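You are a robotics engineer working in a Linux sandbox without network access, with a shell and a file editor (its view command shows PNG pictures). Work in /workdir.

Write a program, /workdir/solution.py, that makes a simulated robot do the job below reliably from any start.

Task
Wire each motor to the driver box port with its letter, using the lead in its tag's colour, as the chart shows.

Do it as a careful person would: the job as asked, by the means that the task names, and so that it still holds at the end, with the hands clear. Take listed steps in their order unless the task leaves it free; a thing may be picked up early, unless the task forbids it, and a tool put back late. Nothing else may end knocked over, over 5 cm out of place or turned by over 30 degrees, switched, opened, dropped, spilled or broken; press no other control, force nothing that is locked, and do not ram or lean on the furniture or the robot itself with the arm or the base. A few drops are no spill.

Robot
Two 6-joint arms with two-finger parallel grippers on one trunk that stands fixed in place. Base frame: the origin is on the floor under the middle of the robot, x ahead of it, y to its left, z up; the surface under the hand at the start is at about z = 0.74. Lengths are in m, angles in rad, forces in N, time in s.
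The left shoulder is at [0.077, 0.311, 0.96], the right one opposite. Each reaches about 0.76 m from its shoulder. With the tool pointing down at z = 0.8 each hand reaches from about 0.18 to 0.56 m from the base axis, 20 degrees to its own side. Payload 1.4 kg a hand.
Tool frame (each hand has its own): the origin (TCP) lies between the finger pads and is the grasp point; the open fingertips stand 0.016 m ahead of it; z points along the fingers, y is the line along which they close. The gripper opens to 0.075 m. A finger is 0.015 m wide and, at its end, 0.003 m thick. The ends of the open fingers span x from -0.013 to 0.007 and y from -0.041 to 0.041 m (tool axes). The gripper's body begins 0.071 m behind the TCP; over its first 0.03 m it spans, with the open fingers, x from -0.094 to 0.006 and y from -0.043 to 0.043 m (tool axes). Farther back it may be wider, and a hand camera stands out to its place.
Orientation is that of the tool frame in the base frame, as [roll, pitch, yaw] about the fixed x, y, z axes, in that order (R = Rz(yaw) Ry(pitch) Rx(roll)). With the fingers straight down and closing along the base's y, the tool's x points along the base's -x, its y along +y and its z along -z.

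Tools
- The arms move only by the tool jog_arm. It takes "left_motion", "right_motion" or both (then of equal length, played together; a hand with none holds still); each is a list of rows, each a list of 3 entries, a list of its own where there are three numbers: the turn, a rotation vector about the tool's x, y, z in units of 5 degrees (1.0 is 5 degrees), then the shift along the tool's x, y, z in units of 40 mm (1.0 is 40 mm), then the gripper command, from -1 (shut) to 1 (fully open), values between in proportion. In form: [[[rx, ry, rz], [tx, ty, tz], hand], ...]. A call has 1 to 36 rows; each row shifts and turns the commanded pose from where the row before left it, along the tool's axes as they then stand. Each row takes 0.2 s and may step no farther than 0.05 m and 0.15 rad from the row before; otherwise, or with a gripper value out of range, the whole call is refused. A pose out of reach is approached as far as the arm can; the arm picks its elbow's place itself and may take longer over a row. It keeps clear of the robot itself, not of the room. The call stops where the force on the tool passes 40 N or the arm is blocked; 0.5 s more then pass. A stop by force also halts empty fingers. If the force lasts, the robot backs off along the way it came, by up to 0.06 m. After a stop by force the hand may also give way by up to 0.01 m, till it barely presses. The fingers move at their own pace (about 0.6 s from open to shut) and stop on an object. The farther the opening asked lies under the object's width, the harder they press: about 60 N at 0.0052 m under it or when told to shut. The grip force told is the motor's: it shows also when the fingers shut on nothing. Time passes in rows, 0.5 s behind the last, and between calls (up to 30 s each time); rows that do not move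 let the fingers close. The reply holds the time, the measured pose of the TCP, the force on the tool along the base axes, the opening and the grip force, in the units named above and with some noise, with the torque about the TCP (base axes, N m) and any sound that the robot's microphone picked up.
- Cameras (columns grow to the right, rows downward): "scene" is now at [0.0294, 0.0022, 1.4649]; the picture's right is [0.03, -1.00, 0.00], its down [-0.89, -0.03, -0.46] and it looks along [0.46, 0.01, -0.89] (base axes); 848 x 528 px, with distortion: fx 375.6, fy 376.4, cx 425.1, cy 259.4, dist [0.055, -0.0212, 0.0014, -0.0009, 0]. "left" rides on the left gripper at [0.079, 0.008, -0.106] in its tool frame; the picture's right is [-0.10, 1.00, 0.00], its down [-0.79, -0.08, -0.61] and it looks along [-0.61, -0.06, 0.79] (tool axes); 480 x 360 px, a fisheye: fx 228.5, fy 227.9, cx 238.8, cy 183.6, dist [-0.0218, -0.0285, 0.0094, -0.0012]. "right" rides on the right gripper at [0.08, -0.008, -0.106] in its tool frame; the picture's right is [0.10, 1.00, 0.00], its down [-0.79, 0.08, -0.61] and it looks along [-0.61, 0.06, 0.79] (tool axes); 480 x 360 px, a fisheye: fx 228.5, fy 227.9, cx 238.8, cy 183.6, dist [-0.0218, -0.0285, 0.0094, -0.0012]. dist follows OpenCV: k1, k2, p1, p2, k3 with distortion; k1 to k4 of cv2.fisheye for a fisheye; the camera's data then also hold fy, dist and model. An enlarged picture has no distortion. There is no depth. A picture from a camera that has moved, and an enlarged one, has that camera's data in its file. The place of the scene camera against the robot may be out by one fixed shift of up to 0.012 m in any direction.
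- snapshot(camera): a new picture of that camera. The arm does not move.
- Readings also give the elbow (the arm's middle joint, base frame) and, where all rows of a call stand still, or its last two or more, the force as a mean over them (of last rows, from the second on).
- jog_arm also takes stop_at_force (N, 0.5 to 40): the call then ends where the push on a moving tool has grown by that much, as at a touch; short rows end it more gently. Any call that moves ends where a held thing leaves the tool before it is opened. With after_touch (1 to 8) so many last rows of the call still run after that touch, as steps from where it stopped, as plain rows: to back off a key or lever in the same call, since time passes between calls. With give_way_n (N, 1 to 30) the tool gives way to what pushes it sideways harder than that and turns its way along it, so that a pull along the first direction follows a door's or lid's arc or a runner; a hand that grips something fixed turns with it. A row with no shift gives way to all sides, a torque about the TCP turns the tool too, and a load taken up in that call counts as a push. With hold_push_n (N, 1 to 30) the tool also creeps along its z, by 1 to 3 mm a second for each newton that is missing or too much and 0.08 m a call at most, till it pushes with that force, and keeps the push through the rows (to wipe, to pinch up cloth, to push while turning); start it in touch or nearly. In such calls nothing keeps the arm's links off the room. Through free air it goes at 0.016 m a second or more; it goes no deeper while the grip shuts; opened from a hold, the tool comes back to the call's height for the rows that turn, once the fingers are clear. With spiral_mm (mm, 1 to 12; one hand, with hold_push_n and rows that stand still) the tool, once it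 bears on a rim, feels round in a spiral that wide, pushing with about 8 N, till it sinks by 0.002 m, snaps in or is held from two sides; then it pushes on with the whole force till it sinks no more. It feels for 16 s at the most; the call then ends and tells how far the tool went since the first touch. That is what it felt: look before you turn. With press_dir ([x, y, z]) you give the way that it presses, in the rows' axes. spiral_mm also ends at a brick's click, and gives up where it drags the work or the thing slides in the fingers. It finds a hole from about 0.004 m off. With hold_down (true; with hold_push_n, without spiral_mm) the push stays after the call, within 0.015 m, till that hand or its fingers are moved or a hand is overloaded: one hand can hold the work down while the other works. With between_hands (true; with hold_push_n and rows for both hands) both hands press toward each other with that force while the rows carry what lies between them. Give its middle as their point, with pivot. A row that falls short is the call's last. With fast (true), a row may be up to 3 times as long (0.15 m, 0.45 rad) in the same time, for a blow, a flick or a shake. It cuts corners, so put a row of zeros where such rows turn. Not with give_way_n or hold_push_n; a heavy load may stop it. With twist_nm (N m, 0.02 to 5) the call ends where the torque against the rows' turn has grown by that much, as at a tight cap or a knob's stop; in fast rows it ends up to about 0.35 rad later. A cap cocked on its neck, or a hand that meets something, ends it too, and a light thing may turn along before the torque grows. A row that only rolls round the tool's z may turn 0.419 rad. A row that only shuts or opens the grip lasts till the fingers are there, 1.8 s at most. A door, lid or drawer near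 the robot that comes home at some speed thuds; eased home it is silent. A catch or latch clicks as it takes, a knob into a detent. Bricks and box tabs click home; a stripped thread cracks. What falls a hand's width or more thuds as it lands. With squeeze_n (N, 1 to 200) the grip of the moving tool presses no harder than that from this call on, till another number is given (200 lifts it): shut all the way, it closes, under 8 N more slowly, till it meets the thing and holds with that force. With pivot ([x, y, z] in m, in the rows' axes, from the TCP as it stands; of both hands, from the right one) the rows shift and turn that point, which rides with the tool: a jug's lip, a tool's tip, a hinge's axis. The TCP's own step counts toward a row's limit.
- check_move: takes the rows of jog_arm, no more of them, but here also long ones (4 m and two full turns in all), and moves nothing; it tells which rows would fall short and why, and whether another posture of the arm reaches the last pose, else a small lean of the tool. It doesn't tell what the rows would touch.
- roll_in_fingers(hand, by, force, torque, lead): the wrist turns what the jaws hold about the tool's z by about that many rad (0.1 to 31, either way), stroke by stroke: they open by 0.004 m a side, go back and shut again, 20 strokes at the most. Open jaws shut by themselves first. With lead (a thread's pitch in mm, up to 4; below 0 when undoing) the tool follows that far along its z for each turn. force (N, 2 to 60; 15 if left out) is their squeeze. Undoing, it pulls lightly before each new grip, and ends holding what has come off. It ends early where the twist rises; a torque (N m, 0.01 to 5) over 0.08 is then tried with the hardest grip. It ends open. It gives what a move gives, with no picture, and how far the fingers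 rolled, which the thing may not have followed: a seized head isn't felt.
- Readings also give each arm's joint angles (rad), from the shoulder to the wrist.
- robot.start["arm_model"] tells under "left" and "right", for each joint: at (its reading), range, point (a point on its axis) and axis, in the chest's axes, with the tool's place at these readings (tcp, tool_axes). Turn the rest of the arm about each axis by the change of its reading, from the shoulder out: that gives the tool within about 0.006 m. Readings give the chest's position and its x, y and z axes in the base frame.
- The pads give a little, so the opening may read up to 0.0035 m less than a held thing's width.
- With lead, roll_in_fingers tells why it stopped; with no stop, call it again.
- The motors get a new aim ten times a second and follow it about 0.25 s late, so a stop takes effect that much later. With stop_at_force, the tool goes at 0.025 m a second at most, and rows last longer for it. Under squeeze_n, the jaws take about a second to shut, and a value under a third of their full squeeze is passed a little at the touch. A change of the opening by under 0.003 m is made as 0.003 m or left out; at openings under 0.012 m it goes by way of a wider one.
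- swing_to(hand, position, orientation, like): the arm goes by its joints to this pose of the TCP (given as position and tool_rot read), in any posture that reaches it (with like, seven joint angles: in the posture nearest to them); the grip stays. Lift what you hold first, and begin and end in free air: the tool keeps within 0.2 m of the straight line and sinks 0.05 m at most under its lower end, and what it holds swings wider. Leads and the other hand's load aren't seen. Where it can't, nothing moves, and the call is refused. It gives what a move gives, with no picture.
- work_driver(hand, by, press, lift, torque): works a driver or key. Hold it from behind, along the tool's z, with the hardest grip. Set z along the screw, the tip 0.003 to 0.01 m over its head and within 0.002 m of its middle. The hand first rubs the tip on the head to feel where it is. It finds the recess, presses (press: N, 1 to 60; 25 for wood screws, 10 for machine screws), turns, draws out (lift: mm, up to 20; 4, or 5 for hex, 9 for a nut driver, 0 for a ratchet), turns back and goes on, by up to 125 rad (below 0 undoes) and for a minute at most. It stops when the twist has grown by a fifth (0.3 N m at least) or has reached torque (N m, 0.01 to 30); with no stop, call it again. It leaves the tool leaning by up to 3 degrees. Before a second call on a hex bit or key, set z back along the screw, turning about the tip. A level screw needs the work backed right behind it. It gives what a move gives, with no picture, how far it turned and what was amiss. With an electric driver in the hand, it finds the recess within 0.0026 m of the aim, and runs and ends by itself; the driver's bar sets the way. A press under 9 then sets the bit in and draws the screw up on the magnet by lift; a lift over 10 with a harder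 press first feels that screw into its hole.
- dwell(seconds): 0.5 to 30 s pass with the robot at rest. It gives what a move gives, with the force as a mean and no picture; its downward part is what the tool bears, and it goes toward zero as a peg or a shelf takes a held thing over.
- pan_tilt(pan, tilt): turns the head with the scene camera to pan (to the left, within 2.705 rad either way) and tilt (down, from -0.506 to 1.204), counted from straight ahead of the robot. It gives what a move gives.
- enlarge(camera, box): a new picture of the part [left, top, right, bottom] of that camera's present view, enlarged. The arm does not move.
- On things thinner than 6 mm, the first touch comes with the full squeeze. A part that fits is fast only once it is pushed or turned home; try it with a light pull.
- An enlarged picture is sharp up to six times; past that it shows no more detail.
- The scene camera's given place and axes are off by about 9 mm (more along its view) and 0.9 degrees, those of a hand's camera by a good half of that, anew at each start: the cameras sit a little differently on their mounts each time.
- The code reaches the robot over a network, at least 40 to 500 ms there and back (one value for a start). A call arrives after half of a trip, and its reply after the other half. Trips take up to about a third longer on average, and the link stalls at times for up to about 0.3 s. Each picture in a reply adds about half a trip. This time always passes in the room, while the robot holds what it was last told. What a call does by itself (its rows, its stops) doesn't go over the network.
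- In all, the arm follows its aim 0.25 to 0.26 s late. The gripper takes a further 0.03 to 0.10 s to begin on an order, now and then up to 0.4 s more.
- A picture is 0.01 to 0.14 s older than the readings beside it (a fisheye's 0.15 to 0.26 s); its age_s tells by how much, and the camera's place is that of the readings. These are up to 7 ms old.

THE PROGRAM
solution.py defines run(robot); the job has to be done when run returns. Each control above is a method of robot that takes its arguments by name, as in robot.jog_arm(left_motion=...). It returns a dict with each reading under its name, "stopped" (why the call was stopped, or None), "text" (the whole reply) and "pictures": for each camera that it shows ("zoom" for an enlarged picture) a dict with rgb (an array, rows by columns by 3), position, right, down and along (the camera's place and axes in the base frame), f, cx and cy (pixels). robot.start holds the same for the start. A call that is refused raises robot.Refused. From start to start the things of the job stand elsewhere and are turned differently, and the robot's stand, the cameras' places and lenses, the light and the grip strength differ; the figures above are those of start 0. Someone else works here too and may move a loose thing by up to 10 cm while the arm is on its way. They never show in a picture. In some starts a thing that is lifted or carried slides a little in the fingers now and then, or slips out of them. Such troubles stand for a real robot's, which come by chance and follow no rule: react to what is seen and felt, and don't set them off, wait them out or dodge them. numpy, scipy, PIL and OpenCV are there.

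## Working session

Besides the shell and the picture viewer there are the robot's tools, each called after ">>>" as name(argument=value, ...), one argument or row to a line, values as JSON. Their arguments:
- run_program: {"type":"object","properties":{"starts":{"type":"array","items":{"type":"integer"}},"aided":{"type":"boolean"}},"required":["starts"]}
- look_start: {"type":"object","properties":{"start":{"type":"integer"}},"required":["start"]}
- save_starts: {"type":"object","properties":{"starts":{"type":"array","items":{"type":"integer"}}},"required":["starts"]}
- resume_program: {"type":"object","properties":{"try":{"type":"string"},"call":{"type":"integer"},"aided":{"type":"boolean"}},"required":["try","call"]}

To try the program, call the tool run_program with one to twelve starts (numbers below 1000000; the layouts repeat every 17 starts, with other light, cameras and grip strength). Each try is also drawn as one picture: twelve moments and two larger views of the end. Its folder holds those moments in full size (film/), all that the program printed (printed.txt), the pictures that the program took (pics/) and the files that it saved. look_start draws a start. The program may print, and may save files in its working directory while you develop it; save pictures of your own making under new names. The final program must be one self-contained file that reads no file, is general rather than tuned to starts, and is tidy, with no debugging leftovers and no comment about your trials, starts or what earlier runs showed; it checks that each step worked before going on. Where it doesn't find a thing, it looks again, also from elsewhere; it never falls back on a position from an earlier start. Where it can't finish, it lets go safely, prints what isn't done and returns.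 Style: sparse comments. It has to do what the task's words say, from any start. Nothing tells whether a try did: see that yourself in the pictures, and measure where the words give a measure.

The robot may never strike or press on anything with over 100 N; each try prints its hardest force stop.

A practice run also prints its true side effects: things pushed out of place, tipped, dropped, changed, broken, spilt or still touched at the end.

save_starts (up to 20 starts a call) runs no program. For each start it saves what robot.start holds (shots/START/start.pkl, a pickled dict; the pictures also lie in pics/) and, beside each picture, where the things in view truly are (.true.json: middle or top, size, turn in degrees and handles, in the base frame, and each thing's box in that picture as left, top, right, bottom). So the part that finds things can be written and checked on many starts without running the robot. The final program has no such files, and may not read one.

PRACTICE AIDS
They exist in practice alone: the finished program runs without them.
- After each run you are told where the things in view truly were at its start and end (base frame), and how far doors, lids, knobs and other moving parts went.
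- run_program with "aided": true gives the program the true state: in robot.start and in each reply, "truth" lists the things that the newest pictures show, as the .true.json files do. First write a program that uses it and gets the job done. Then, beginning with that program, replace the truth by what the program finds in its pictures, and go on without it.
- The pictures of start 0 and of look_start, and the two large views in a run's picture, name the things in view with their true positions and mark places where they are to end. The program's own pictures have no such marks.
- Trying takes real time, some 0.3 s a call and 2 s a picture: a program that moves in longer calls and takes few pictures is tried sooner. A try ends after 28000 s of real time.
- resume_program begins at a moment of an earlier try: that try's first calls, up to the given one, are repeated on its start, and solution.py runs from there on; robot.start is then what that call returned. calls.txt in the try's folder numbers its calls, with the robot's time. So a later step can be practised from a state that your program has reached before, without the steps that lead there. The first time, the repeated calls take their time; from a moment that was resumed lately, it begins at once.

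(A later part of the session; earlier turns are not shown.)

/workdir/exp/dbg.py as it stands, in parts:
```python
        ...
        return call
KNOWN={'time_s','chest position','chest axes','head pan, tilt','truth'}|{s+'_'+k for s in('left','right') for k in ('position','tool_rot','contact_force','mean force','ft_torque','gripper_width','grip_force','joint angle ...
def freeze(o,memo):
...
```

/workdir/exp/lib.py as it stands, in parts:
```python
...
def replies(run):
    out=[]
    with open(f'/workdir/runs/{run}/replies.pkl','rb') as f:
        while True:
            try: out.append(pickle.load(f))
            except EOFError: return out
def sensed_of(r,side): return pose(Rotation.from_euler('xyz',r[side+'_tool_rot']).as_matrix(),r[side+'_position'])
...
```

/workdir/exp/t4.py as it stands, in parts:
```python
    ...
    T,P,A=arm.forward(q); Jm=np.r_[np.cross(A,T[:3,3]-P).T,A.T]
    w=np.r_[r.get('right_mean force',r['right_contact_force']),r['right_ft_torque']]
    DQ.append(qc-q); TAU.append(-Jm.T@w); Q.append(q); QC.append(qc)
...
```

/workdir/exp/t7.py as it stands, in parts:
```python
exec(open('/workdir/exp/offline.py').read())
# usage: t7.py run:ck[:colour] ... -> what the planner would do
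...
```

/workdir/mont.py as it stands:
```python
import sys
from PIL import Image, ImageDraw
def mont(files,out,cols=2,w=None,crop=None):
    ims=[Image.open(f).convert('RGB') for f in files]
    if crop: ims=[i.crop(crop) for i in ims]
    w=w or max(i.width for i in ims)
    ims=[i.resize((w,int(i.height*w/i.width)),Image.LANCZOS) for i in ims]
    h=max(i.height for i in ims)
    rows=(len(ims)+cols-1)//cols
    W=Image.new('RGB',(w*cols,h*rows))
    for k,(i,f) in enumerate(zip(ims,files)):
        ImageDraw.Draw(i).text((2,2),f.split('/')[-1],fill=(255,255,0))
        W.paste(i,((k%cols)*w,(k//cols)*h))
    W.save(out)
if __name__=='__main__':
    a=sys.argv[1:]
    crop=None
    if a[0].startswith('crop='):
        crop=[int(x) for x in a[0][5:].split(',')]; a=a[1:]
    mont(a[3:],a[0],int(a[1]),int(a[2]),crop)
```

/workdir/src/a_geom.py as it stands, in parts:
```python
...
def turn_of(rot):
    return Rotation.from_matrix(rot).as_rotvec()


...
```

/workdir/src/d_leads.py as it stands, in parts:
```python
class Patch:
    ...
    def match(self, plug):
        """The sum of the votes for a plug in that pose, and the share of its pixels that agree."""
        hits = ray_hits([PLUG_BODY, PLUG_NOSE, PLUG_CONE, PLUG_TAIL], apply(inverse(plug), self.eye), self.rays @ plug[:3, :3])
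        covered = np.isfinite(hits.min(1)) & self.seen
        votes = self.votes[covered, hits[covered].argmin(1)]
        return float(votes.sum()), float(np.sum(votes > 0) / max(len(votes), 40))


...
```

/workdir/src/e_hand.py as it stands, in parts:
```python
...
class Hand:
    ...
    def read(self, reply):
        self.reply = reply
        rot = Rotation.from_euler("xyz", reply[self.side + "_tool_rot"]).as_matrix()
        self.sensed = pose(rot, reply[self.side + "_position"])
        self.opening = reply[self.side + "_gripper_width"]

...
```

```bash
cd /workdir && cat > exp/brief.py <<'E'
import sys,re
# brief.py run_startS [from [to]]: compact log
run=sys.argv[1]; lo=int(sys.argv[2]) if len(sys.argv)>2 else 0; hi=int(sys.argv[3]) if len(sys.argv)>3 else 1e9
out=''
for l in open(f'/workdir/runs/{run}/log.txt'):
    m=re.match(r'\[(\d+) (\d+)s\] +(\S+) ?(.*)',l)
    if not m: continue
    n,t,k,r=m.groups()
    if not lo<=int(n)<=hi: continue
    nums=lambda s:[round(float(v)) for v in re.findall(r'-?\d+\.?\d*',s)]
    if k=='CHECKPOINT': out+=f'\n#{n} {t}s'
    elif k in('CARRY','TOW'):
        w=r.split(' ',3 if k=='CARRY' else 2); v=nums(w[-1]); out+=f" {k} {w[0]} {w[1][0]} {w[2][:6] if k=='CARRY' else ''} ({v[0]},{v[1]},{v[5]}°)>({v[-6]},{v[-5]},{v[-1]}°)"
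    elif k=='SETBACK': out+=f' !!{n} {r}'
    elif k=='pushed': v=nums(r); out+=f" p{v[0]}"+('S' if r.endswith('True') else '')+('' if 'None' in r else '(stop)')
    elif k=='pulled': out+=f"/{nums(r)[0]}"
    elif k=='wiggled': out+=f" w{nums(r)[0]}"
    elif k=='seated?': out+=f' seated?{r[:12]}'
    elif k=='SAYS' and 'heard: snap' not in r: out+=f' [{n}:{r[2:70]}]'
    elif k not in('plug','rig','wide','offset','held','place','before','seen','cable','gripped','SAYS'): out+=f' {k} {r[:80]}'
print(run,out)
E
for s in 0 2 3; do python3 exp/brief.py 020_start$s; done
```

```text
020_start0 
#17 19s TOW red r  (-21,-266,-136°)>(-71,-266,-133°)
#27 33s CARRY red r None (89,-272,-12°)>(-80,79,45°)
#42 54s CARRY red r 0.019 (-56,-131,-37°)>(-58,19,0°) w-7 p-1S/-3
#68 83s CARRY blue l None (89,272,-26°)>(-80,-79,-45°)
#83 102s CARRY blue l -0.019 (-27,131,17°)>(-58,-19,0°) w-5 w-4 p1S/-2
#110 134s CARRY red l 0.22 (-57,85,19°)>(-58,220,0°) w-4 p-3/-4 p2S/1
#138 166s CARRY blue r -0.22 (-64,-88,-3°)>(-58,-220,0°) w-11 w-10 p-11/-19 w-6 p0S/-2
#175 208s CARRY yellow l 0.057 (-147,303,-62°)>(-58,57,0°) w-6 w-6 p-2/-3 p-2/-4
#204 244s CARRY yellow l 0.1420 (-135,240,69°)>(-58,142,0°) w-5 w-5 p1S/-1
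#231 276s CARRY green r -0.057 (-23,-376,11°)>(-58,-57,0°) w-8 p-2S/-4
#257 305s CARRY green r -0.142 (-112,-243,-63°)>(-58,-142,0°) w-8 w-7 w-7 p-2S/-3
#285 338s
020_start2 
#17 23s TOW red r  (57,-308,168°)>(-84,-360,168°)
#27 39s TOW red r  (-88,-347,163°)>(-112,-390,174°)
#37 54s TOW red r  (-118,-372,166°)>(-195,-309,137°) [42:right hand out of reach, approached as far as the arm can: row 10 (r]
#47 69s CARRY red r None (-40,-271,-51°)>(-80,79,45°)
#65 95s CARRY red r None (-70,76,36°)>(-105,79,0°)
#81 116s CARRY red l 0.019 (-55,-155,-83°)>(-58,19,0°) w-5 p-3/-6 p-3/-5 seated?red 0.018547
#110 159s CARRY red r 0.019 (-28,24,6°)>(-58,19,0°) w-5 w-5 w-5 p1S/-2
#140 198s CARRY blue l None (36,295,2°)>(-80,-139,-45°)
#155 221s CARRY blue r -0.019 (-64,154,57°)>(-58,-19,0°) w-6 w-6 w-6 p-9/-19 w-7 w-6 p-7/-19 w-7 w-8 p-8/-19 w-7 w-7 p-8/-19 w-7 w-7 w-7 p-7/-20 !!223 the blue plug did not go into its socket
#229 326s CARRY blue r -0.019 (-58,-32,0°)>(-58,-19,0°) w-7 w-6 p-7/-20 w-7 w-7 w-6 p0S/-2
#272 382s CARRY red l 0.22 (-88,99,14°)>(-58,220,0°) !!286 the socket is not to be seen
#292 406s CARRY red l 0.22 (-82,183,26°)>(-58,220,0°) w-5 p-4/-5 p-4/-5
#320 443s CARRY blue r -0.22 (-70,-132,-34°)>(-58,-220,0°) [340:stops so far: 1, the hardest at 40 N', 'stopped in row 1 (right hand] [341:stops so far: 1, the hardest at 40 N']] [344:stops so far: 1, the hardest at 40 N']] [347:stops so far: 1, the hardest at 40 N']] [348:stops so far: 1, the hardest at 40 N']] [350:stops so far: 1, the hardest at 40 N']] [351:stops so far: 1, the hardest at 40 N']] [352:stops so far: 1, the hardest at 40 N']] w-10 [353:stops so far: 1, the hardest at 40 N']] w-8 [354:stops so far: 1, the hardest at 40 N']] w-8 p-2S [356:stops so far: 1, the hardest at 40 N']]/-3 [357:stops so far: 1, the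 hardest at 40 N']] [358:stops so far: 1, the hardest at 40 N']] [359:stops so far: 1, the hardest at 40 N']] [360:stops so far: 1, the hardest at 40 N']]
#362 492s CARRY yellow l 0.057 (58,404,-4°)>(-58,57,0°) [363:stops so far: 1, the hardest at 40 N']] [365:stops so far: 1, the hardest at 40 N']] [367:stops so far: 1, the hardest at 40 N']] [368:stops so far: 1, the hardest at 40 N']] [370:stops so far: 1, the hardest at 40 N']] [371:stops so far: 1, the hardest at 40 N']] [373:stops so far: 1, the hardest at 40 N']] [376:stops so far: 1, the hardest at 40 N']] [377:stops so far: 1, the hardest at 40 N']] [379:stops so far: 1, the hardest at 40 N']] [380:stops so far: 1, the hardest at 40 N']] [381:stops so far: 1, the hardest at 40 N']] w-6 p-2S [383:stops so far: 1, the hardest at 40 N']]/-3 [384:stops so far: 1, the hardest at 40 N']] [385:stops so far: 1, the hardest at 40 N']] [386:stops so far: 1, the hardest at 40 N']] [387:stops so far: 1, the hardest at 40 N']]
#389 528s CARRY yellow l 0.1420 (-114,259,67°)>(-58,142,0°) [390:stops so far: 1, the hardest at 40 N']] [392:stops so far: 1, the hardest at 40 N']] [394:stops so far: 1, the hardest at 40 N']] [395:stops so far: 1, the hardest at 40 N']] [397:stops so far: 1, the hardest at 40 N']] [398:stops so far: 1, the hardest at 40 N']] [400:stops so far: 1, the hardest at 40 N']] [403:stops so far: 1, the hardest at 40 N']] [404:stops so far: 1, the hardest at 40 N']] [406:stops so far: 1, the hardest at 40 N']] [407:stops so far: 1, the hardest at 40 N']] [408:stops so far: 1, the hardest at 40 N']] w-4 [409:stops so far: 1, the hardest at 40 N']] p-4 [410:stops so far: 1, the hardest at 40 N']]/-6 [411:stops so far: 1, the hardest at 40 N']] p-4 [412:stops so far: 1, the hardest at 40 N']]/-5 [413:stops so far: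 1, the hardest at 40 N']] [414:stops so far: 1, the hardest at 40 N']] [415:stops so far: 1, the hardest at 40 N']] [416:stops so far: 1, the hardest at 40 N']]
#418 567s CARRY green r -0.057 (-34,-379,38°)>(-58,-57,0°) [419:stops so far: 1, the hardest at 40 N']] [421:stops so far: 1, the hardest at 40 N']] [423:stops so far: 1, the hardest at 40 N']] [424:stops so far: 1, the hardest at 40 N']] [426:stops so far: 1, the hardest at 40 N']] [427:stops so far: 1, the hardest at 40 N']] [428:stops so far: 1, the hardest at 40 N']] [429:stops so far: 1, the hardest at 40 N']] [431:stops so far: 1, the hardest at 40 N']] [432:stops so far: 1, the hardest at 40 N']] [433:stops so far: 1, the hardest at 40 N']] [435:stops so far: 1, the hardest at 40 N']] [436:stops so far: 1, the hardest at 40 N']] [437:stops so far: 1, the hardest at 40 N']] [438:stops so far: 1, the hardest at 40 N']] [439:stops so far: 1, the hardest at 40 N']] [440:stops so far: 1, the hardest at 40 N']] [442:stops so far: 1, the hardest at 40 N']] [445:stops so far: 1, the hardest at 40 N']] [446:stops so far: 1, the hardest at 40 N']] [448:stops so far: 1, the hardest at 40 N']] [449:stops so far: 1, the hardest at 40 N']] [450:stops so far: 1, the hardest at 40 N']] w-8 [451:stops so far: 1, the hardest at 40 N']] p-9 [452:stops so far: 1, the hardest at 40 N']]/-10 [453:stops so far: 1, the hardest at 40 N']] p-8 [454:stops so far: 1, the hardest at 40 N']]/-9 [455:stops so far: 1, the hardest at 40 N']] [456:stops so far: 1, the hardest at 40 N']] [457:stops so far: 1, the hardest at 40 N']] [458:stops so far: 1, the hardest at 40 N']] seated?green 0.0031
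#460 618s CARRY green r -0.057 (-25,-57,6°)>(-58,-57,0°) [461:stops so far: 1, the hardest at 40 N']] [463:stops so far: 1, the hardest at 40 N']] [465:stops so far: 1, the hardest at 40 N']] [466:stops so far: 1, the hardest at 40 N']] [468:stops so far: 1, the hardest at 40 N']] [469:stops so far: 1, the hardest at 40 N']] [471:stops so far: 1, the hardest at 40 N']] [474:stops so far: 1, the hardest at 40 N']] [475:stops so far: 1, the hardest at 40 N']] [477:stops so far: 1, the hardest at 40 N']] [478:stops so far: 1, the hardest at 40 N']] [479:stops so far: 1, the hardest at 40 N']] w-8 [480:stops so far: 1, the hardest at 40 N']] w-8 [481:stops so far: 1, the hardest at 40 N']] p-10 [482:stops so far: 1, the hardest at 40 N']]/-18 [483:stops so far: 1, the hardest at 40 N']] [485:stops so far: 1, the hardest at 40 N']] [486:stops so far: 1, the hardest at 40 N']] [488:stops so far: 1, the hardest at 40 N']] [489:stops so far: 1, the hardest at 40 N']] [490:stops so far: 1, the hardest at 40 N']] w-6 p-1S [492:stops so far: 1, the hardest at 40 N']]/-2 [493:stops so far: 1, the hardest at 40 N']] [494:stops so far: 1, the hardest at 40 N']] [495:stops so far: 1, the hardest at 40 N']] [496:stops so far: 1, the hardest at 40 N']]
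#498 667s CARRY green r -0.142 (-112,-229,-59°)>(-58,-142,0°) [499:stops so far: 1, the hardest at 40 N']] [501:stops so far: 1, the hardest at 40 N']] [503:stops so far: 1, the hardest at 40 N']] [505:stops so far: 1, the hardest at 40 N']] [506:stops so far: 1, the hardest at 40 N']] [508:stops so far: 1, the hardest at 40 N']] [511:stops so far: 1, the hardest at 40 N']] [512:stops so far: 1, the hardest at 40 N']] [514:stops so far: 1, the hardest at 40 N']] [515:stops so far: 1, the hardest at 40 N']] [516:stops so far: 1, the hardest at 40 N']] w-8 [517:stops so far: 1, the hardest at 40 N']] w-7 p-1S [519:stops so far: 1, the hardest at 40 N']]/-2 [520:stops so far: 1, the hardest at 40 N']] [521:stops so far: 1, the hardest at 40 N']] [522:stops so far: 1, the hardest at 40 N']] [523:stops so far: 1, the hardest at 40 N']]
#525 702s
020_start3 
#16 22s TOW red r  (-75,-248,-144°)>(-169,-281,-127°)
#26 40s CARRY red r None (-12,-262,-13°)>(-80,79,45°)
#41 64s CARRY red r 0.019 (-74,-147,-41°)>(-58,19,0°) w-3 p3S/1
#67 104s TOW blue l  (12,352,-173°)>(-129,362,-145°)
#77 123s CARRY blue l None (28,284,-1°)>(-80,-79,-45°)
#92 149s CARRY blue r -0.019 (-48,191,54°)>(-58,-19,0°) w-6 p0S/-1
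#120 190s CARRY red l 0.22 (-48,97,19°)>(-58,220,0°) w-6 p0S/-1
#146 229s CARRY blue r -0.22 (-60,-96,-22°)>(-58,-220,0°) w-5 p1S/0
#172 267s CARRY yellow l 0.057 (12,410,6°)>(-58,57,0°) w-9 p-4S/-6
#198 308s CARRY yellow l 0.1420 (-121,259,70°)>(-58,142,0°) w-6 p0S/-2
#224 348s CARRY green r -0.057 (-12,-378,9°)>(-58,-57,0°) w-5 p1S/-1
#250 386s CARRY green r -0.142 (-113,-246,-65°)>(-58,-142,0°) w-6 p1S/0
#276 424s
```

```bash
cd /workdir && sed -i "s/KNOWN={'time_s',/KNOWN={'stops so far','time_s',/" exp/dbg.py && python3 - <<'E'
p='exp/brief.py'; s=open(p).read()
s=s.replace("    elif k=='SAYS' and 'heard: snap' not in r: out+=f' [{n}:{r[2:70]}]'","""    elif k=='SAYS':
        for x in eval(r):
            if not x.startswith(('stops so far','heard: snap')): out+=f' [{n}:{x[:90]}]'""")
s=s.replace("out+=f' !!{n} {r}'","out+=f' !!{n} {r[:60]}'")
open(p,'w').write(s)
E
for s in 1 4 5; do python3 exp/brief.py 020_start$s; done; python3 exp/brief.py 020_start2 320 362
```

```text
020_start1 
#17 24s CARRY red r None (79,-284,25°)>(-80,79,45°)
#32 47s CARRY red r 0.019 (-49,-203,-52°)>(-58,19,0°) w-9 w-9 w-7 p-4/-5 p-2S/-4
#63 93s CARRY blue l None (103,315,15°)>(-80,-79,-45°)
#79 119s CARRY blue r -0.019 (-56,172,43°)>(-58,-19,0°) w-8 [99:stopped in row 8 (right hand): the force on the tool passed its limit at 40 N (the reading] p-16(stop)/-10 p-9/-10 seated?blue 0.00136
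#108 160s TOW blue l  (-198,-37,121°)>(-207,-86,138°)
#118 179s CARRY blue r -0.019 (-38,-25,7°)>(-58,-19,0°) w-10 p-10/-11 w-7 w-8 w-8 p-6/-8 p-5/-6
#175 253s CARRY red l 0.22 (-51,88,14°)>(-58,220,0°) w-9 w-9 w-9 p-10/-20 w-8 p-8/-9 [210:stopped in row 9 (left hand): the force on the tool passed its limit at 40 N (the readings] p-26(stop)/-8 seated?red 0.0
#217 312s CARRY red l 0.22 (-25,204,38°)>(-58,220,0°) !!244 the red plug is not in the fingers as it should be
#250 348s CARRY red l 0.22 (-26,195,38°)>(-58,220,0°) !!277 the red plug is not in the fingers as it should be
#283 385s CARRY red l 0.22 (-28,184,34°)>(-58,220,0°) !!310 the red plug is not in the fingers as it should be
#316 422s CARRY blue r -0.22 (-43,-109,-10°)>(-58,-220,0°) w8 w15 w22 [350:stopped in row 2 (right hand): the force on the tool passed its limit at 54 N (the reading] p25(stop) [351:stopped in row 4 (right hand): the force on the tool passed its limit at 44 N (the reading] !!351 the right arm stopped: stopped in row 4 (right hand): the fo [352:right hand out of reach, approached as far as the arm can: row 4 (row 4: joint 4 at its en]
#357 474s CARRY blue r -0.22 (-42,-212,-43°)>(-58,-220,0°) !!384 the blue plug is not in the fingers as it should be
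#390 512s CARRY blue r -0.22 (-42,-212,-43°)>(-58,-220,0°) !!417 the blue plug is not in the fingers as it should be
#423 550s CARRY yellow l 0.057 (-94,400,10°)>(-58,57,0°) !!452 the yellow plug is held badly [457:right hand out of reach, approached as far as the arm can: row 1 (row 1: joint 4 at its en]
#459 593s CARRY yellow l 0.057 (-56,46,-12°)>(-58,57,0°) [465:heard: pop] !!489 the yellow plug is held badly [494:right hand out of reach, approached as far as the arm can: row 1 (row 1: joint 4 at its en] seated?red 0.017505
#496 636s TOW red r  (-180,91,-101°)>(-188,259,-151°) [501:right hand out of reach, approached as far as the arm can: row 11 (row 11: the arm can't t] [503:right hand out of reach, approached as far as the arm can: row 2 (row 2: the arm can't tak]
#506 657s CARRY yellow l 0.057 (-66,37,-8°)>(-58,57,0°) !!535 the yellow plug is held badly
#541 699s CARRY green r -0.057 (-71,-423,5°)>(-58,-57,0°) [544:stopped in row 3 (right hand): the force on the tool passed its limit at 40 N (the reading] !!544 the right arm stopped: stopped in row 3 (right hand): the fo
#547 708s CARRY green r -0.057 (-71,-423,5°)>(-58,-57,0°) w-8 w-8 p-9/-21 w-8 w-8 w-8 [581:stopped in row 7 (right hand): the force on the tool passed its limit at 40 N (the reading] p-2S(stop)/-3
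020_start4 
#17 25s TOW red r  (55,-324,131°)>(-86,-375,137°)
#27 43s CARRY red r None (56,-276,16°)>(-80,79,45°)
#43 68s CARRY red r 0.019 (-52,-202,-49°)>(-58,19,0°) w-5 p-1S/-2
#75 110s TOW yellow l  (-250,454,-134°)>(-206,318,-88°) [76:left hand out of reach, approached as far as the arm can: row 6 (row 6: the arm would meet] [78:left hand out of reach, approached as far as the arm can: row 1 (row 1: the arm would meet] [82:left hand out of reach, approached as far as the arm can: row 7 (row 7: joint 4 at its end] [83:left hand out of reach, approached as far as the arm can: row 1 (row 1: joint 4 at its end]
#85 129s CARRY blue l None (51,299,-23°)>(-80,-79,-45°) !!87 the blue plug is not where it was seen
#90 140s CARRY blue l None (51,299,-23°)>(-80,-79,-45°) !!92 the blue plug is not where it was seen
#95 150s CARRY blue l None (51,299,-23°)>(-80,-79,-45°) !!97 the blue plug is not where it was seen
#100 160s CARRY red l 0.22 (-52,83,10°)>(-58,220,0°) [101:left hand out of reach, approached as far as the arm can: row 10 (row 10: joint 4 at its e] !!102 the red plug is not where it was seen [103:left hand out of reach, approached as far as the arm can: row 6 (row 6: joint 4 at its end]
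#105 167s CARRY red l 0.22 (-52,83,10°)>(-58,220,0°) [106:left hand out of reach, approached as far as the arm can: row 2 (row 2: joint 4 at its end] !!107 the red plug is not where it was seen [108:left hand out of reach, approached as far as the arm can: row 2 (row 2: joint 4 at its end]
#110 172s CARRY red l 0.22 (-52,83,10°)>(-58,220,0°) [111:left hand out of reach, approached as far as the arm can: row 2 (row 2: joint 4 at its end] !!112 the red plug is not where it was seen [113:left hand out of reach, approached as far as the arm can: row 2 (row 2: joint 4 at its end]
#115 176s TOW blue l  (-95,352,122°)>(-112,254,154°) [116:left hand out of reach, approached as far as the arm can: row 6 (row 6: joint 4 at its end] !!117 the blue cable is not where it was seen [118:left hand out of reach, approached as far as the arm can: row 8 (row 8: joint 4, 6 at its ]
#120 184s CARRY yellow l 0.057 (-89,404,-1°)>(-58,57,0°) [121:left hand out of reach, approached as far as the arm can: row 7 (row 7: joint 4 at its end] !!122 the yellow plug is not where it was seen [123:left hand out of reach, approached as far as the arm can: row 2 (row 2: joint 4 at its end]
#126 193s CARRY yellow l 0.057 (-89,404,-1°)>(-58,57,0°) [127:left hand out of reach, approached as far as the arm can: row 1 (row 1: the arm can't take] !!128 the yellow plug is not where it was seen [129:left hand out of reach, approached as far as the arm can: row 5 (row 5: joint 4 at its end]
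#131 199s CARRY green r -0.057 (27,-428,20°)>(-58,-57,0°) w-6 p-1S/-2 [157:left hand out of reach, approached as far as the arm can: row 2 (row 2: joint 4 at its end]
#161 243s CARRY green r -0.142 (-112,-259,-67°)>(-58,-142,0°) w-6 p-1S/-2 [185:left hand out of reach, approached as far as the arm can: row 7 (row 7: joint 4, 6 at its ]
#188 282s CARRY blue l None (51,299,-23°)>(-80,-99,0°) [189:left hand out of reach, approached as far as the arm can: row 4 (row 4: joint 4 at its end] !!190 the blue plug is not where it was seen [191:left hand out of reach, approached as far as the arm can: row 33 (row 33: joint 4 at its e] [192:left hand out of reach, approached as far as the arm can: row 1 (row 1: joint 4 at its end]
#194 295s CARRY blue l None (51,299,-23°)>(-80,-99,0°) [195:stopped in row 12 (left hand): the force on the tool passed its limit at 52 N (the reading] !!195 the left arm stopped: stopped in row 12 (left hand): the for
#198 304s CARRY blue l None (51,299,-23°)>(-80,-99,0°) [221:left hand out of reach, approached as far as the arm can: row 11 (row 11: the arm would me]
#223 338s CARRY blue r -0.019 (-124,80,35°)>(-58,-19,0°) [224:right hand out of reach, approached as far as the arm can: row 7 (row 7: the arm would mee] !!225 the blue plug is not where it was seen [227:right hand out of reach, approached as far as the arm can: row 6 (row 6: joint 4 at its en]
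#229 348s CARRY red l 0.22 (-51,84,17°)>(-58,220,0°) [230:left hand out of reach, approached as far as the arm can: row 11 (row 11: the arm is stret] !!248 the red plug is no longer between the fingers [249:left hand out of reach, approached as far as the arm can: row 2 (row 2: the arm is stretch] [250:right hand out of reach, approached as far as the arm can: row 1 (row 1: joint 4 at its en] seated?green 0.0 seated?green 0.0
#252 373s TOW green r  (-120,-61,-179°)>(-159,-152,-133°) [253:right hand out of reach, approached as far as the arm can: row 7 (row 7: the arm would mee] [255:right hand out of reach, approached as far as the arm can: row 1 (row 1: the arm would mee] [259:right hand out of reach, approached as far as the arm can: row 4 (row 4: joint 4 at its en] [260:left hand out of reach, approached as far as the arm can: row 1 (row 1: the arm is stretch] [261:right hand out of reach, approached as far as the arm can: row 1 (row 1: joint 4 at its en]
#263 389s TOW green r  (-120,-61,-179°)>(-159,-152,-133°) [264:right hand out of reach, approached as far as the arm can: row 8 (row 8: the arm would mee] !!265 the green cable is not where it was seen [266:left hand out of reach, approached as far as the arm can: row 1 (row 1: the arm is stretch] [267:right hand out of reach, approached as far as the arm can: row 1 (row 1: the arm would mee]
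#269 396s TOW green r  (-120,-61,-179°)>(-159,-152,-132°) [270:right hand out of reach, approached as far as the arm can: row 1 (row 1: the arm would mee] !!271 the green cable is not where it was seen [272:left hand out of reach, approached as far as the arm can: row 1 (row 1: the arm is stretch] [273:right hand out of reach, approached as far as the arm can: row 1 (row 1: the arm would mee]
#275 401s TOW green r  (-120,-61,-179°)>(-159,-152,-133°) [276:right hand out of reach, approached as far as the arm can: row 1 (row 1: the arm would mee] !!277 the green cable is not where it was seen [278:left hand out of reach, approached as far as the arm can: row 1 (row 1: the arm is stretch] [279:right hand out of reach, approached as far as the arm can: row 1 (row 1: the arm would mee]
#281 407s TOW red l  (-165,-21,166°)>(-115,-20,-152°) [282:left hand out of reach, approached as far as the arm can: row 1 (row 1: the arm is stretch] !!283 the red cable is not where it was seen [284:left hand out of reach, approached as far as the arm can: row 1 (row 1: the arm is stretch] [285:right hand out of reach, approached as far as the arm can: row 1 (row 1: the arm would mee]
#287 412s TOW red l  (-166,-21,165°)>(-119,-37,-159°) [288:left hand out of reach, approached as far as the arm can: row 1 (row 1: the arm is stretch] !!289 the red cable is not where it was seen [290:left hand out of reach, approached as far as the arm can: row 1 (row 1: the arm is stretch] [291:right hand out of reach, approached as far as the arm can: row 1 (row 1: the arm would mee]
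#293 417s CARRY yellow l 0.057 (-89,404,0°)>(-58,57,0°) [294:left hand out of reach, approached as far as the arm can: row 1 (row 1: the arm is stretch] !!295 the yellow plug is not where it was seen [296:left hand out of reach, approached as far as the arm can: row 1 (row 1: the arm is stretch] [297:right hand out of reach, approached as far as the arm can: row 1 (row 1: the arm would mee]
#299 423s CARRY yellow l 0.057 (-89,404,0°)>(-58,57,0°) [300:left hand out of reach, approached as far as the arm can: row 1 (row 1: the arm is stretch] !!301 the yellow plug is not where it was seen [302:left hand out of reach, approached as far as the arm can: row 1 (row 1: the arm is stretch] [303:right hand out of reach, approached as far as the arm can: row 1 (row 1: the arm would mee]
#305 430s CARRY yellow l 0.057 (-89,404,0°)>(-58,57,0°) [306:left hand out of reach, approached as far as the arm can: row 1 (row 1: the arm is stretch] !!307 the yellow plug is not where it was seen [308:left hand out of reach, approached as far as the arm can: row 1 (row 1: the arm is stretch] [309:right hand out of reach, approached as far as the arm can: row 1 (row 1: the arm would mee]
#311 436s TOW green r  (-120,-61,-179°)>(-159,-152,-131°) [312:right hand out of reach, approached as far as the arm can: row 1 (row 1: the arm would mee] !!313 the green cable is not where it was seen [314:left hand out of reach, approached as far as the arm can: row 1 (row 1: the arm is stretch] [315:right hand out of reach, approached as far as the arm can: row 1 (row 1: the arm would mee]
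#317 442s TOW green r  (-120,-61,-178°)>(-168,-137,-136°) [318:right hand out of reach, approached as far as the arm can: row 1 (row 1: the arm would mee] !!319 the green cable is not where it was seen [320:left hand out of reach, approached as far as the arm can: row 1 (row 1: the arm is stretch] [321:right hand out of reach, approached as far as the arm can: row 1 (row 1: the arm would mee]
#323 447s TOW green r  (-120,-61,-179°)>(-159,-152,-132°) [324:right hand out of reach, approached as far as the arm can: row 1 (row 1: the arm would mee] !!325 the green cable is not where it was seen [326:left hand out of reach, approached as far as the arm can: row 1 (row 1: the arm is stretch] [327:right hand out of reach, approached as far as the arm can: row 1 (row 1: the arm would mee]
#329 453s TOW green r  (-120,-61,-178°)>(-199,-244,-100°) [330:right hand out of reach, approached as far as the arm can: row 1 (row 1: the arm would mee] !!331 the green cable is not where it was seen [332:left hand out of reach, approached as far as the arm can: row 1 (row 1: the arm is stretch] [333:right hand out of reach, approached as far as the arm can: row 1 (row 1: the arm would mee]
#335 458s TOW blue l  (-235,-21,-132°)>(-184,65,-161°) [336:left hand out of reach, approached as far as the arm can: row 1 (row 1: the arm is stretch] !!337 the blue cable is not where it was seen [338:left hand out of reach, approached as far as the arm can: row 1 (row 1: the arm is stretch] [339:right hand out of reach, approached as far as the arm can: row 1 (row 1: the arm would mee]
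#341 464s TOW red l  (-170,-20,162°)>(-123,-36,-160°) [342:left hand out of reach, approached as far as the arm can: row 1 (row 1: the arm is stretch] !!343 the red cable is not where it was seen [344:left hand out of reach, approached as far as the arm can: row 1 (row 1: the arm is stretch] [345:right hand out of reach, approached as far as the arm can: row 1 (row 1: the arm would mee]
#347 469s TOW red l  (-170,-20,162°)>(-123,-36,-160°) [348:left hand out of reach, approached as far as the arm can: row 1 (row 1: the arm is stretch] !!349 the red cable is not where it was seen [350:left hand out of reach, approached as far as the arm can: row 1 (row 1: the arm is stretch] [351:right hand out of reach, approached as far as the arm can: row 1 (row 1: the arm would mee]
#353 474s CARRY yellow l 0.057 (-89,404,0°)>(-58,57,0°) [354:left hand out of reach, approached as far as the arm can: row 1 (row 1: the arm is stretch] !!355 the yellow plug is not where it was seen [356:left hand out of reach, approached as far as the arm can: row 1 (row 1: the arm is stretch] [357:right hand out of reach, approached as far as the arm can: row 1 (row 1: the arm would mee]
#359 480s CARRY yellow l 0.057 (-89,404,0°)>(-58,57,0°) [360:left hand out of reach, approached as far as the arm can: row 1 (row 1: the arm is stretch] !!361 the yellow plug is not where it was seen [362:left hand out of reach, approached as far as the arm can: row 1 (row 1: the arm is stretch] [363:right hand out of reach, approached as far as the arm can: row 1 (row 1: the arm would mee]
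#365 487s TOW green r  (-120,-61,-179°)>(-168,-137,-137°) [366:right hand out of reach, approached as far as the arm can: row 1 (row 1: the arm would mee] !!367 the green cable is not where it was seen [368:left hand out of reach, approached as far as the arm can: row 1 (row 1: the arm is stretch] [369:right hand out of reach, approached as far as the arm can: row 1 (row 1: the arm would mee]
#371 492s TOW green r  (-120,-61,-179°)>(-168,-137,-137°) [372:right hand out of reach, approached as far as the arm can: row 1 (row 1: the arm would mee] !!373 the green cable is not where it was seen [374:left hand out of reach, approached as far as the arm can: row 1 (row 1: the arm is stretch] [375:right hand out of reach, approached as far as the arm can: row 1 (row 1: the arm would mee]
#377 498s
020_start5 
#17 21s !!20 the red lead is out of sight or reach
#22 25s !!25 the red lead is out of sight or reach
#27 31s !!30 the red lead is out of sight or reach
#32 37s TOW yellow l  (-110,404,170°)>(-187,467,144°)
#42 55s CARRY blue l None (170,306,-30°)>(-80,-79,-45°)
#60 82s CARRY blue l -0.019 (-22,223,48°)>(-58,-19,0°) w-8 w-8 w-8 p-9/-14 w-8 [92:stopped in row 8 (left hand): the force on the tool passed its limit at 40 N (the readings] p-17(stop)/-9 p-8/-10 seated?blue 0.01219
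#101 139s CARRY blue r -0.019 (-26,-16,-8°)>(-58,-19,0°) w-6 p0S/-2
#128 174s CARRY blue r -0.22 (-44,-76,9°)>(-58,-220,0°) w-8 w-7 p-2S/-2
#155 210s CARRY yellow l 0.057 (-98,126,-77°)>(-58,57,0°) !!182 the yellow plug is not in the fingers as it should be
#188 247s CARRY yellow l 0.057 (-100,127,-82°)>(-58,57,0°) !!215 the yellow plug is not in the fingers as it should be
#221 283s CARRY yellow l 0.057 (-101,127,-82°)>(-58,57,0°) !!248 the yellow plug is not in the fingers as it should be
#254 319s CARRY green r -0.057 (-98,-379,32°)>(-58,-57,0°) w-8 p-1S/-3
#280 354s CARRY green r -0.142 (-134,-225,-68°)>(-58,-142,0°) w-6 [301:stopped in row 8 (right hand): the force on the tool passed its limit at 40 N (the reading] p1S(stop)/0
#308 390s !!311 the red lead is out of sight or reach
#313 394s !!316 the red lead is out of sight or reach
#318 400s !!321 the red lead is out of sight or reach
#323 406s CARRY yellow l 0.057 (-102,127,-82°)>(-58,57,0°) !!350 the yellow plug is not in the fingers as it should be
#356 443s CARRY yellow l 0.057 (-102,127,-81°)>(-58,57,0°) [380:stopped in row 1 (left hand): the force on the tool passed its limit at 40 N (the readings] !!383 the yellow plug is not in the fingers as it should be
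#389 480s CARRY yellow l 0.057 (-116,127,-86°)>(-58,57,0°) w-4 p1S/-1
#432 532s CARRY yellow l 0.1420 (-97,261,61°)>(-58,142,0°) w-4 p2S/1
#459 569s !!462 the red lead is out of sight or reach
#464 574s !!467 the red lead is out of sight or reach
#469 580s
020_start2 
#320 443s CARRY blue r -0.22 (-70,-132,-34°)>(-58,-220,0°) [340:stopped in row 1 (right hand): the force on the tool passed its limit at 40 N (the reading] w-10 w-8 w-8 p-2S/-3
#362 492s CARRY yellow l 0.057 (58,404,-4°)>(-58,57,0°)
```

```bash
cd /workdir
L(){ awk -v a=$2 -v b=$3 '{n=substr($1,2)+0; if(n>=a&&n<=b) print}' runs/$1/log.txt | cut -c1-${4:-150}; }; declare -f L > exp/L.sh; L 020_start5 155 182; L 020_start1 217 244; L 020_start1 357 384 | tail -6; L 020_start1 423 452 | tail -9
python3 mont.py tmp/a.png 4 300 runs/020_start5/p/01{57,59,64,81,82}* runs/020_start1/p/02{19,21,43}*
```

```text
[155 210s] CHECKPOINT 155 
[155 210s] plug yellow [-98.1 126.    6.4] [  0.    1.7 -77.4] 1.00 0.96
[155 210s] plug yellow [-36.3 444.    6.3] [-2.4  0.9 59.1] 0.90 0.99
[155 210s] CARRY yellow left 0.057 [-98.1 126.    6.5] [  0.    0.  -77.4] [-98.1 126.   36.5] [  0.    0.  -77.4] [-80.  77.  55.] [0. 0. 0.] [-58.  
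[156 216s]    SAYS ['stops so far: 1, the hardest at 40 N']
[157 216s]  seen [-10.4   8.2  -1.9] [ 6.5  2.  -1.5] 1.00 0.98
[158 218s]    SAYS ['stops so far: 1, the hardest at 40 N']
[159 218s]  plug 1.00 0.95 [  7.5   2.2 -78.4] miss [ 7.7 13.3 20.2]
[160 220s]    SAYS ['stops so far: 1, the hardest at 40 N']
[161 220s]    SAYS ['stops so far: 1, the hardest at 40 N']
[162 222s]    SAYS ['stops so far: 1, the hardest at 40 N']
[163 223s]    SAYS ['stops so far: 1, the hardest at 40 N']
[164 223s]  plug 0.97 0.94 [  7.6   2.7 -77.7] miss [10.7 16.3 11.2]
[165 224s]    SAYS ['stops so far: 1, the hardest at 40 N']
[166 225s]    SAYS ['stops so far: 1, the hardest at 40 N']
[167 226s]    SAYS ['stops so far: 1, the hardest at 40 N']
[168 227s]    SAYS ['stops so far: 1, the hardest at 40 N']
[169 227s]  plug 0.98 0.94 [  7.6   2.8 -77.6] miss [11.7 18.2 11.3]
[170 228s]    SAYS ['stops so far: 1, the hardest at 40 N']
[171 229s]    SAYS ['stops so far: 1, the hardest at 40 N']
[172 230s]    SAYS ['stops so far: 1, the hardest at 40 N']
[173 231s]    SAYS ['stops so far: 1, the hardest at 40 N']
[174 231s]  plug 0.95 0.91 [  7.4   2.7 -77.7] miss [11.9 18.7 11.4]
[175 233s]    SAYS ['stops so far: 1, the hardest at 40 N']
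[176 234s]    SAYS ['stops so far: 1, the hardest at 40 N']
[177 234s]    SAYS ['stops so far: 1, the hardest at 40 N']
[178 236s]    SAYS ['stops so far: 1, the hardest at 40 N']
[179 237s]    SAYS ['stops so far: 1, the hardest at 40 N']
[180 238s]    SAYS ['stops so far: 1, the hardest at 40 N']
[181 238s]   held fit poor 0.00 0
[182 238s]   held [-15.1 -20.   -9.3] [ 1.9 37.6 -2.6] 0.18 17 0.0
[182 238s] SETBACK the yellow plug is not in the fingers as it should be
[217 312s] seated? red 0.0
[217 312s] CHECKPOINT 217 
[217 312s] plug red [-24.6 203.8   6.3] [-3.1  0.1 38.5] 0.96 0.97
[217 312s] CARRY red left 0.22 [-24.6 203.8   6.5] [ 0.   0.  38.5] [-24.6 203.8  36.5] [ 0.   0.  38.5] [-58. 220.  30.] [0. 0. 0.]
[218 316s]    SAYS ['stops so far: 2, the hardest at 40 N']
[219 316s]  seen [2.2 2.1 0.4] [ 1.7 -1.4  1. ] 1.00 0.96
[220 318s]    SAYS ['stops so far: 2, the hardest at 40 N']
[221 318s]  plug 1.00 0.97 [ 1.5 -1.5 40. ] miss [ 18.7 -18.   33. ]
[222 320s]    SAYS ['stops so far: 2, the hardest at 40 N']
[223 321s]    SAYS ['stops so far: 2, the hardest at 40 N']
[224 322s]    SAYS ['stops so far: 2, the hardest at 40 N']
[225 323s]    SAYS ['stops so far: 2, the hardest at 40 N']
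[226 323s]  plug 0.91 0.90 [ 1.  -0.9 41.6] miss [ 24.7 -20.8  11.1]
[227 324s]    SAYS ['stops so far: 2, the hardest at 40 N']
[228 325s]    SAYS ['stops so far: 2, the hardest at 40 N']
[229 326s]    SAYS ['stops so far: 2, the hardest at 40 N']
[230 327s]    SAYS ['stops so far: 2, the hardest at 40 N']
[231 327s]  plug 0.73 0.94 [ 2.4 -1.2 41.9] miss [ 24.4 -20.4  12. ]
[232 329s]    SAYS ['stops so far: 2, the hardest at 40 N']
[233 330s]    SAYS ['stops so far: 2, the hardest at 40 N']
[234 331s]    SAYS ['stops so far: 2, the hardest at 40 N']
[235 332s]    SAYS ['stops so far: 2, the hardest at 40 N']
[236 332s]  plug 0.74 0.91 [ 2.4 -1.4 43.4] miss [ 23.7 -21.1  12. ]
[237 333s]    SAYS ['stops so far: 2, the hardest at 40 N']
[238 334s]    SAYS ['stops so far: 2, the hardest at 40 N']
[239 335s]    SAYS ['stops so far: 2, the hardest at 40 N']
[240 336s]    SAYS ['stops so far: 2, the hardest at 40 N']
[241 337s]    SAYS ['stops so far: 2, the hardest at 40 N']
[242 339s]    SAYS ['stops so far: 2, the hardest at 40 N']
[243 339s]   held fit poor 0.00 0
[244 339s]   held [-26.8  21.7 -13.7] [10.3 22.8 -0.6] 0.26 11 0.0
[244 339s] SETBACK the red plug is not in the fingers as it should be
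[380 498s]    SAYS ['stops so far: 4, the hardest at 54 N']
[381 500s]    SAYS ['stops so far: 4, the hardest at 54 N']
[382 501s]    SAYS ['stops so far: 4, the hardest at 54 N']
[383 501s]   held fit poor 0.04 4
[384 501s]   held [-12.5 -11.1 -40.1] [ 7.7 36.6  5.9] 0.26 11 0.0
[384 501s] SETBACK the blue plug is not in the fingers as it should be
[447 576s]    SAYS ['stops so far: 4, the hardest at 54 N']
[448 578s]    SAYS ['stops so far: 4, the hardest at 54 N']
[449 578s]   held [-20.6  -0.7   0. ] [0.7 2.5 1.6] 0.94 50 0.0151
[450 582s]    SAYS ['stops so far: 4, the hardest at 54 N']
[451 582s]  wide rig 0.75 407
[452 582s]  rig 0.61 63 [0.3 0.1 0.1] moved at socket [ 0.4 -0.1  0.3]
[452 582s]   offset [-1.  13.   6.2] [ 0.7 -1.8 -0.5]
[452 582s]   held [-21.5  -0.6  -0.6] [1.  5.5 1.2] 0.93 42 0.0151
[452 582s] SETBACK the yellow plug is held badly
```

View /workdir/tmp/a.png

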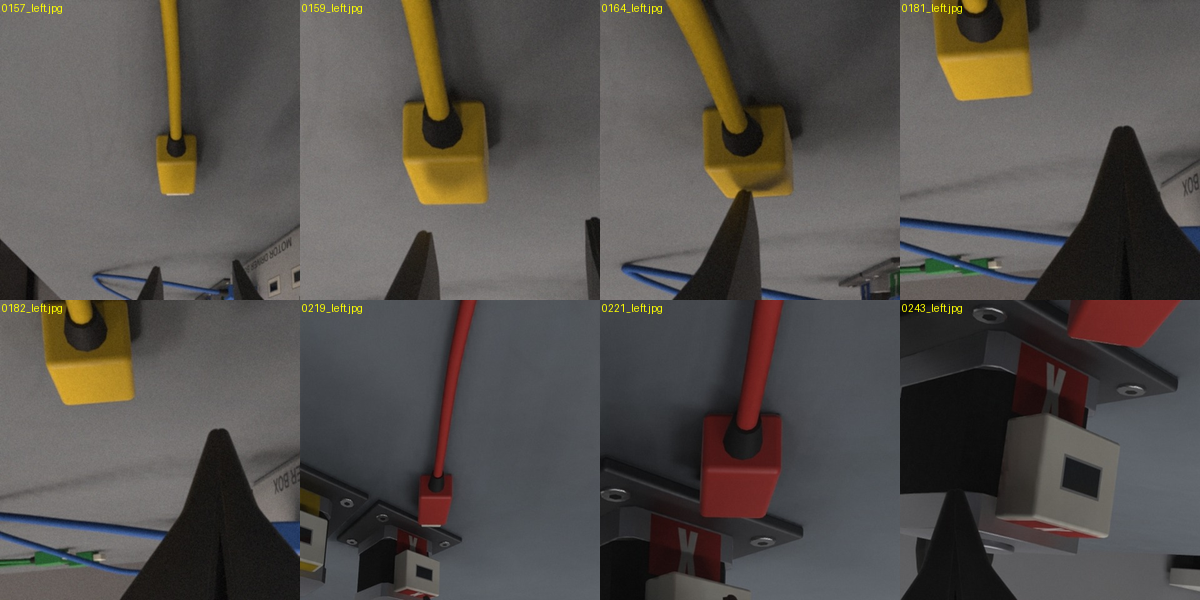

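```bash
cd /workdir && cat > exp/t10.py <<'E'
exec(open('/workdir/exp/offline.py').read())
np.set_printoptions(precision=1)
run,side,lo,hi=sys.argv[1],sys.argv[2],int(sys.argv[3]),int(sys.argv[4])
for n,name,kw,r,aims in replies(run):
    if lo<=n<=hi and (side+'_motion' in kw or kw.get('hand')==side):
        A=aims[side][0]; S=sensed_of(r,side)
        print(n,len(kw.get(side+'_motion',[])),'pos',S[:3,3]*1000,'sensed-aim',(S[:3,3]-A[:3,3])*1000,np.degrees(turn_of(S[:3,:3]@A[:3,:3].T)),'F',np.array(r[side+'_contact_force']),round(r[side+'_gripper_width']*1000,1))
        if r['stopped']: print('   ',r['stopped'][:400])
E
python3 exp/t10.py 020_start5 left 76 100;python3 exp/t10.py 020_start5 left 156 160; python3 exp/t10.py 020_start2 right 338 345; python3 exp/t10.py 020_start1 right 542 546
```

```text
77 1 pos [465.3 -30.3 796.6] sensed-aim [-1.5  0.5  1.1] [-0.1  0.3 -0.3] F [-0.6  0.6 -0.2] 15.0
78 1 pos [467.3 -29.9 795.1] sensed-aim [-3.5  0.9 -0.1] [-0.1  0.3 -0.3] F [-1.7  1.   0.3] 15.0
79 11 pos [470.  -29.7 790.4] sensed-aim [-16.3   1.2 -14. ] [ 1.8  3.2 -1.9] F [ 3.3 -6.3 -3.1] 15.0
80 8 pos [470.  -27.6 794.1] sensed-aim [-16.3   3.9 -16.3] [ 2.2  3.5 -1.5] F [-3.9  0.   0. ] 15.0
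81 8 pos [469.9 -29.1 796.7] sensed-aim [-16.4   5.3 -16. ] [ 2.5  3.5 -1.2] F [-1.2 -1.2 -1.3] 15.0
82 13 pos [469.5 -31.1 796. ] sensed-aim [-9.7  3.5 -8.3] [ 1.6  2.  -0.5] F [-3.9  2.1  1. ] 15.0
83 2 pos [464.4 -33.9 793.5] sensed-aim [0.7 0.5 1.4] [ 0.1 -0.2  0.4] F [-2.2  1.8  1.1] 15.0
84 3 pos [441.8 -28.  790.9] sensed-aim [-0.4  2.4 -5.2] [ 0.5  0.7 -0. ] F [ 5.8 -7.2 -3.8] 15.0
86 1 pos [452.9 -34.6 800.8] sensed-aim [-0.3 -0.7  2.4] [-0.4 -0.  -0.3] F [-2.5  5.4  0.6] 15.0
87 1 pos [460.1 -33.5 795.5] sensed-aim [-2.3 -0.1 -1. ] [-0.1  0.1 -0.3] F [-8.   7.   2.8] 15.0
89 1 pos [464.4 -31.9 794.6] sensed-aim [-2.6 -0.6 -0.8] [ 0.2  0.3 -0.3] F [-3.8  3.1  3.2] 15.0
90 1 pos [469.2 -30.9 795.5] sensed-aim [-2.5  0.1 -0.3] [ 0.2  0.1 -0.2] F [-8.2  7.7  2.5] 15.0
91 11 pos [470.7 -30.5 795.1] sensed-aim [-14.9   1.   -8.3] [ 1.8  2.5 -1.3] F [-5.2  0.1  3.3] 15.0
92 13 pos [462.1 -21.1 786. ] sensed-aim [-16.7  10.3  -9.5] [ 2.6  4.2 -0.6] F [-0.8  0.1  1.4] 14.7
    stopped in row 8 (left hand): the force on the tool passed its limit at 40 N (the readings are from after the stop); the commanded pose is now the measured one
93 2 pos [469.1 -27.1 788.7] sensed-aim [5.4 3.5 4.6] [ 0.4 -2.1  1.3] F [-1.3  0.2  2.3] 14.7
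94 14 pos [470.  -25.9 788.8] sensed-aim [-8.8  5.5 -6.7] [ 2.2  0.8 -0.3] F [-6.7  4.7  1.1] 14.7
95 2 pos [468.6 -28.  788.7] sensed-aim [4.9 2.6 4.6] [ 0.6 -2.2  1.2] F [-0.5  1.   0.3] 14.7
96 1 pos [469.8 -26.3 788.9] sensed-aim [-1.3  1.6 -0.2] [ 0.4 -0.3  0.1] F [-0.6 -2.3 -1.5] 14.7
97 1 pos [476.5 -30.9 794.2] sensed-aim [ 5.4 -3.   5.1] [-1.  -2.5  0.6] F [-2.  -0.1  0. ] 27.6
98 4 pos [479.2 -27.9 844.5] sensed-aim [10.7  3.   5.3] [-1.2 -3.6  1.5] F [ 2.2 -4.8  1.2] 27.6
99 16 pos [170.9 502.4 983.2] sensed-aim [-19.   -6.4 -27.3] [-1.3 -3.7  1.8] F [ 0.5 -4.2 -2.9] 27.6
156 13 pos [413.1 124.  812.4] sensed-aim [10.3 -2.9  5. ] [-1.5 -4.6  2.5] F [ 0.3 -0.9  3.7] 31.8
158 2 pos [418.2 133.4 785.6] sensed-aim [ 9.3 -5.1  3.7] [-1.8 -4.3  1.8] F [-6.1  0.4  3.3] 31.8
160 2 pos [415.5 132.5 775.1] sensed-aim [ 15.  -10.5  13.5] [-2.9 -4.5  1.7] F [0.6 1.4 8.4] 31.8
338 1 pos [ 375.7 -169.5  757.7] sensed-aim [-9.  10.4 12.5] [0.2 5.8 2.5] F [-10.4   4.1  15.1] 31.6
339 1 pos [ 376.  -169.7  757.7] sensed-aim [-9.7 11.2 12.9] [0.2 6.  2.6] F [-9.3  4.5 17.1] 31.6
340 1 pos [ 378.7 -165.4  759.3] sensed-aim [-7.  15.5 14.5] [1.6 5.7 3.1] F [0.4 0.8 0.4] 20.6
    stopped in row 1 (right hand): the force on the tool passed its limit at 40 N (the readings are from after the stop); the commanded pose is now the measured one
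341 3 pos [ 375.7 -168.   780.4] sensed-aim [-3.  -2.6 -3.9] [-0.6  0.2 -0.2] F [ 0.5  0.5 -2.6] 14.8
344 8 pos [ 381.8 -264.9  787.2] sensed-aim [-1.8 -1.7 -0.1] [-0.2 -0.1 -0.4] F [-4.9  0.2  4.2] 14.8
542 8 pos [ 376.  -482.8  771.8] sensed-aim [  6.  -10.1 -38.8] [-1.   1.2 -0.2] F [ 0.4 -0.2  1.4] 31.9
544 3 pos [ 374.  -480.9  763.5] sensed-aim [  1.7  -0.1 -15.1] [ 4.   0.1 -1.1] F [ 0.6 -0.6  0.5] 31.9
    stopped in row 3 (right hand): the force on the tool passed its limit at 40 N (the readings are from after the stop); the commanded pose is now the measured one
545 9 pos [ 189.3 -539.6 1012.2] sensed-aim [ 1.7  5.7 -1.6] [-1.4 -0.3  0.1] F [ 2.7 -1.  -0.8] 31.9
```

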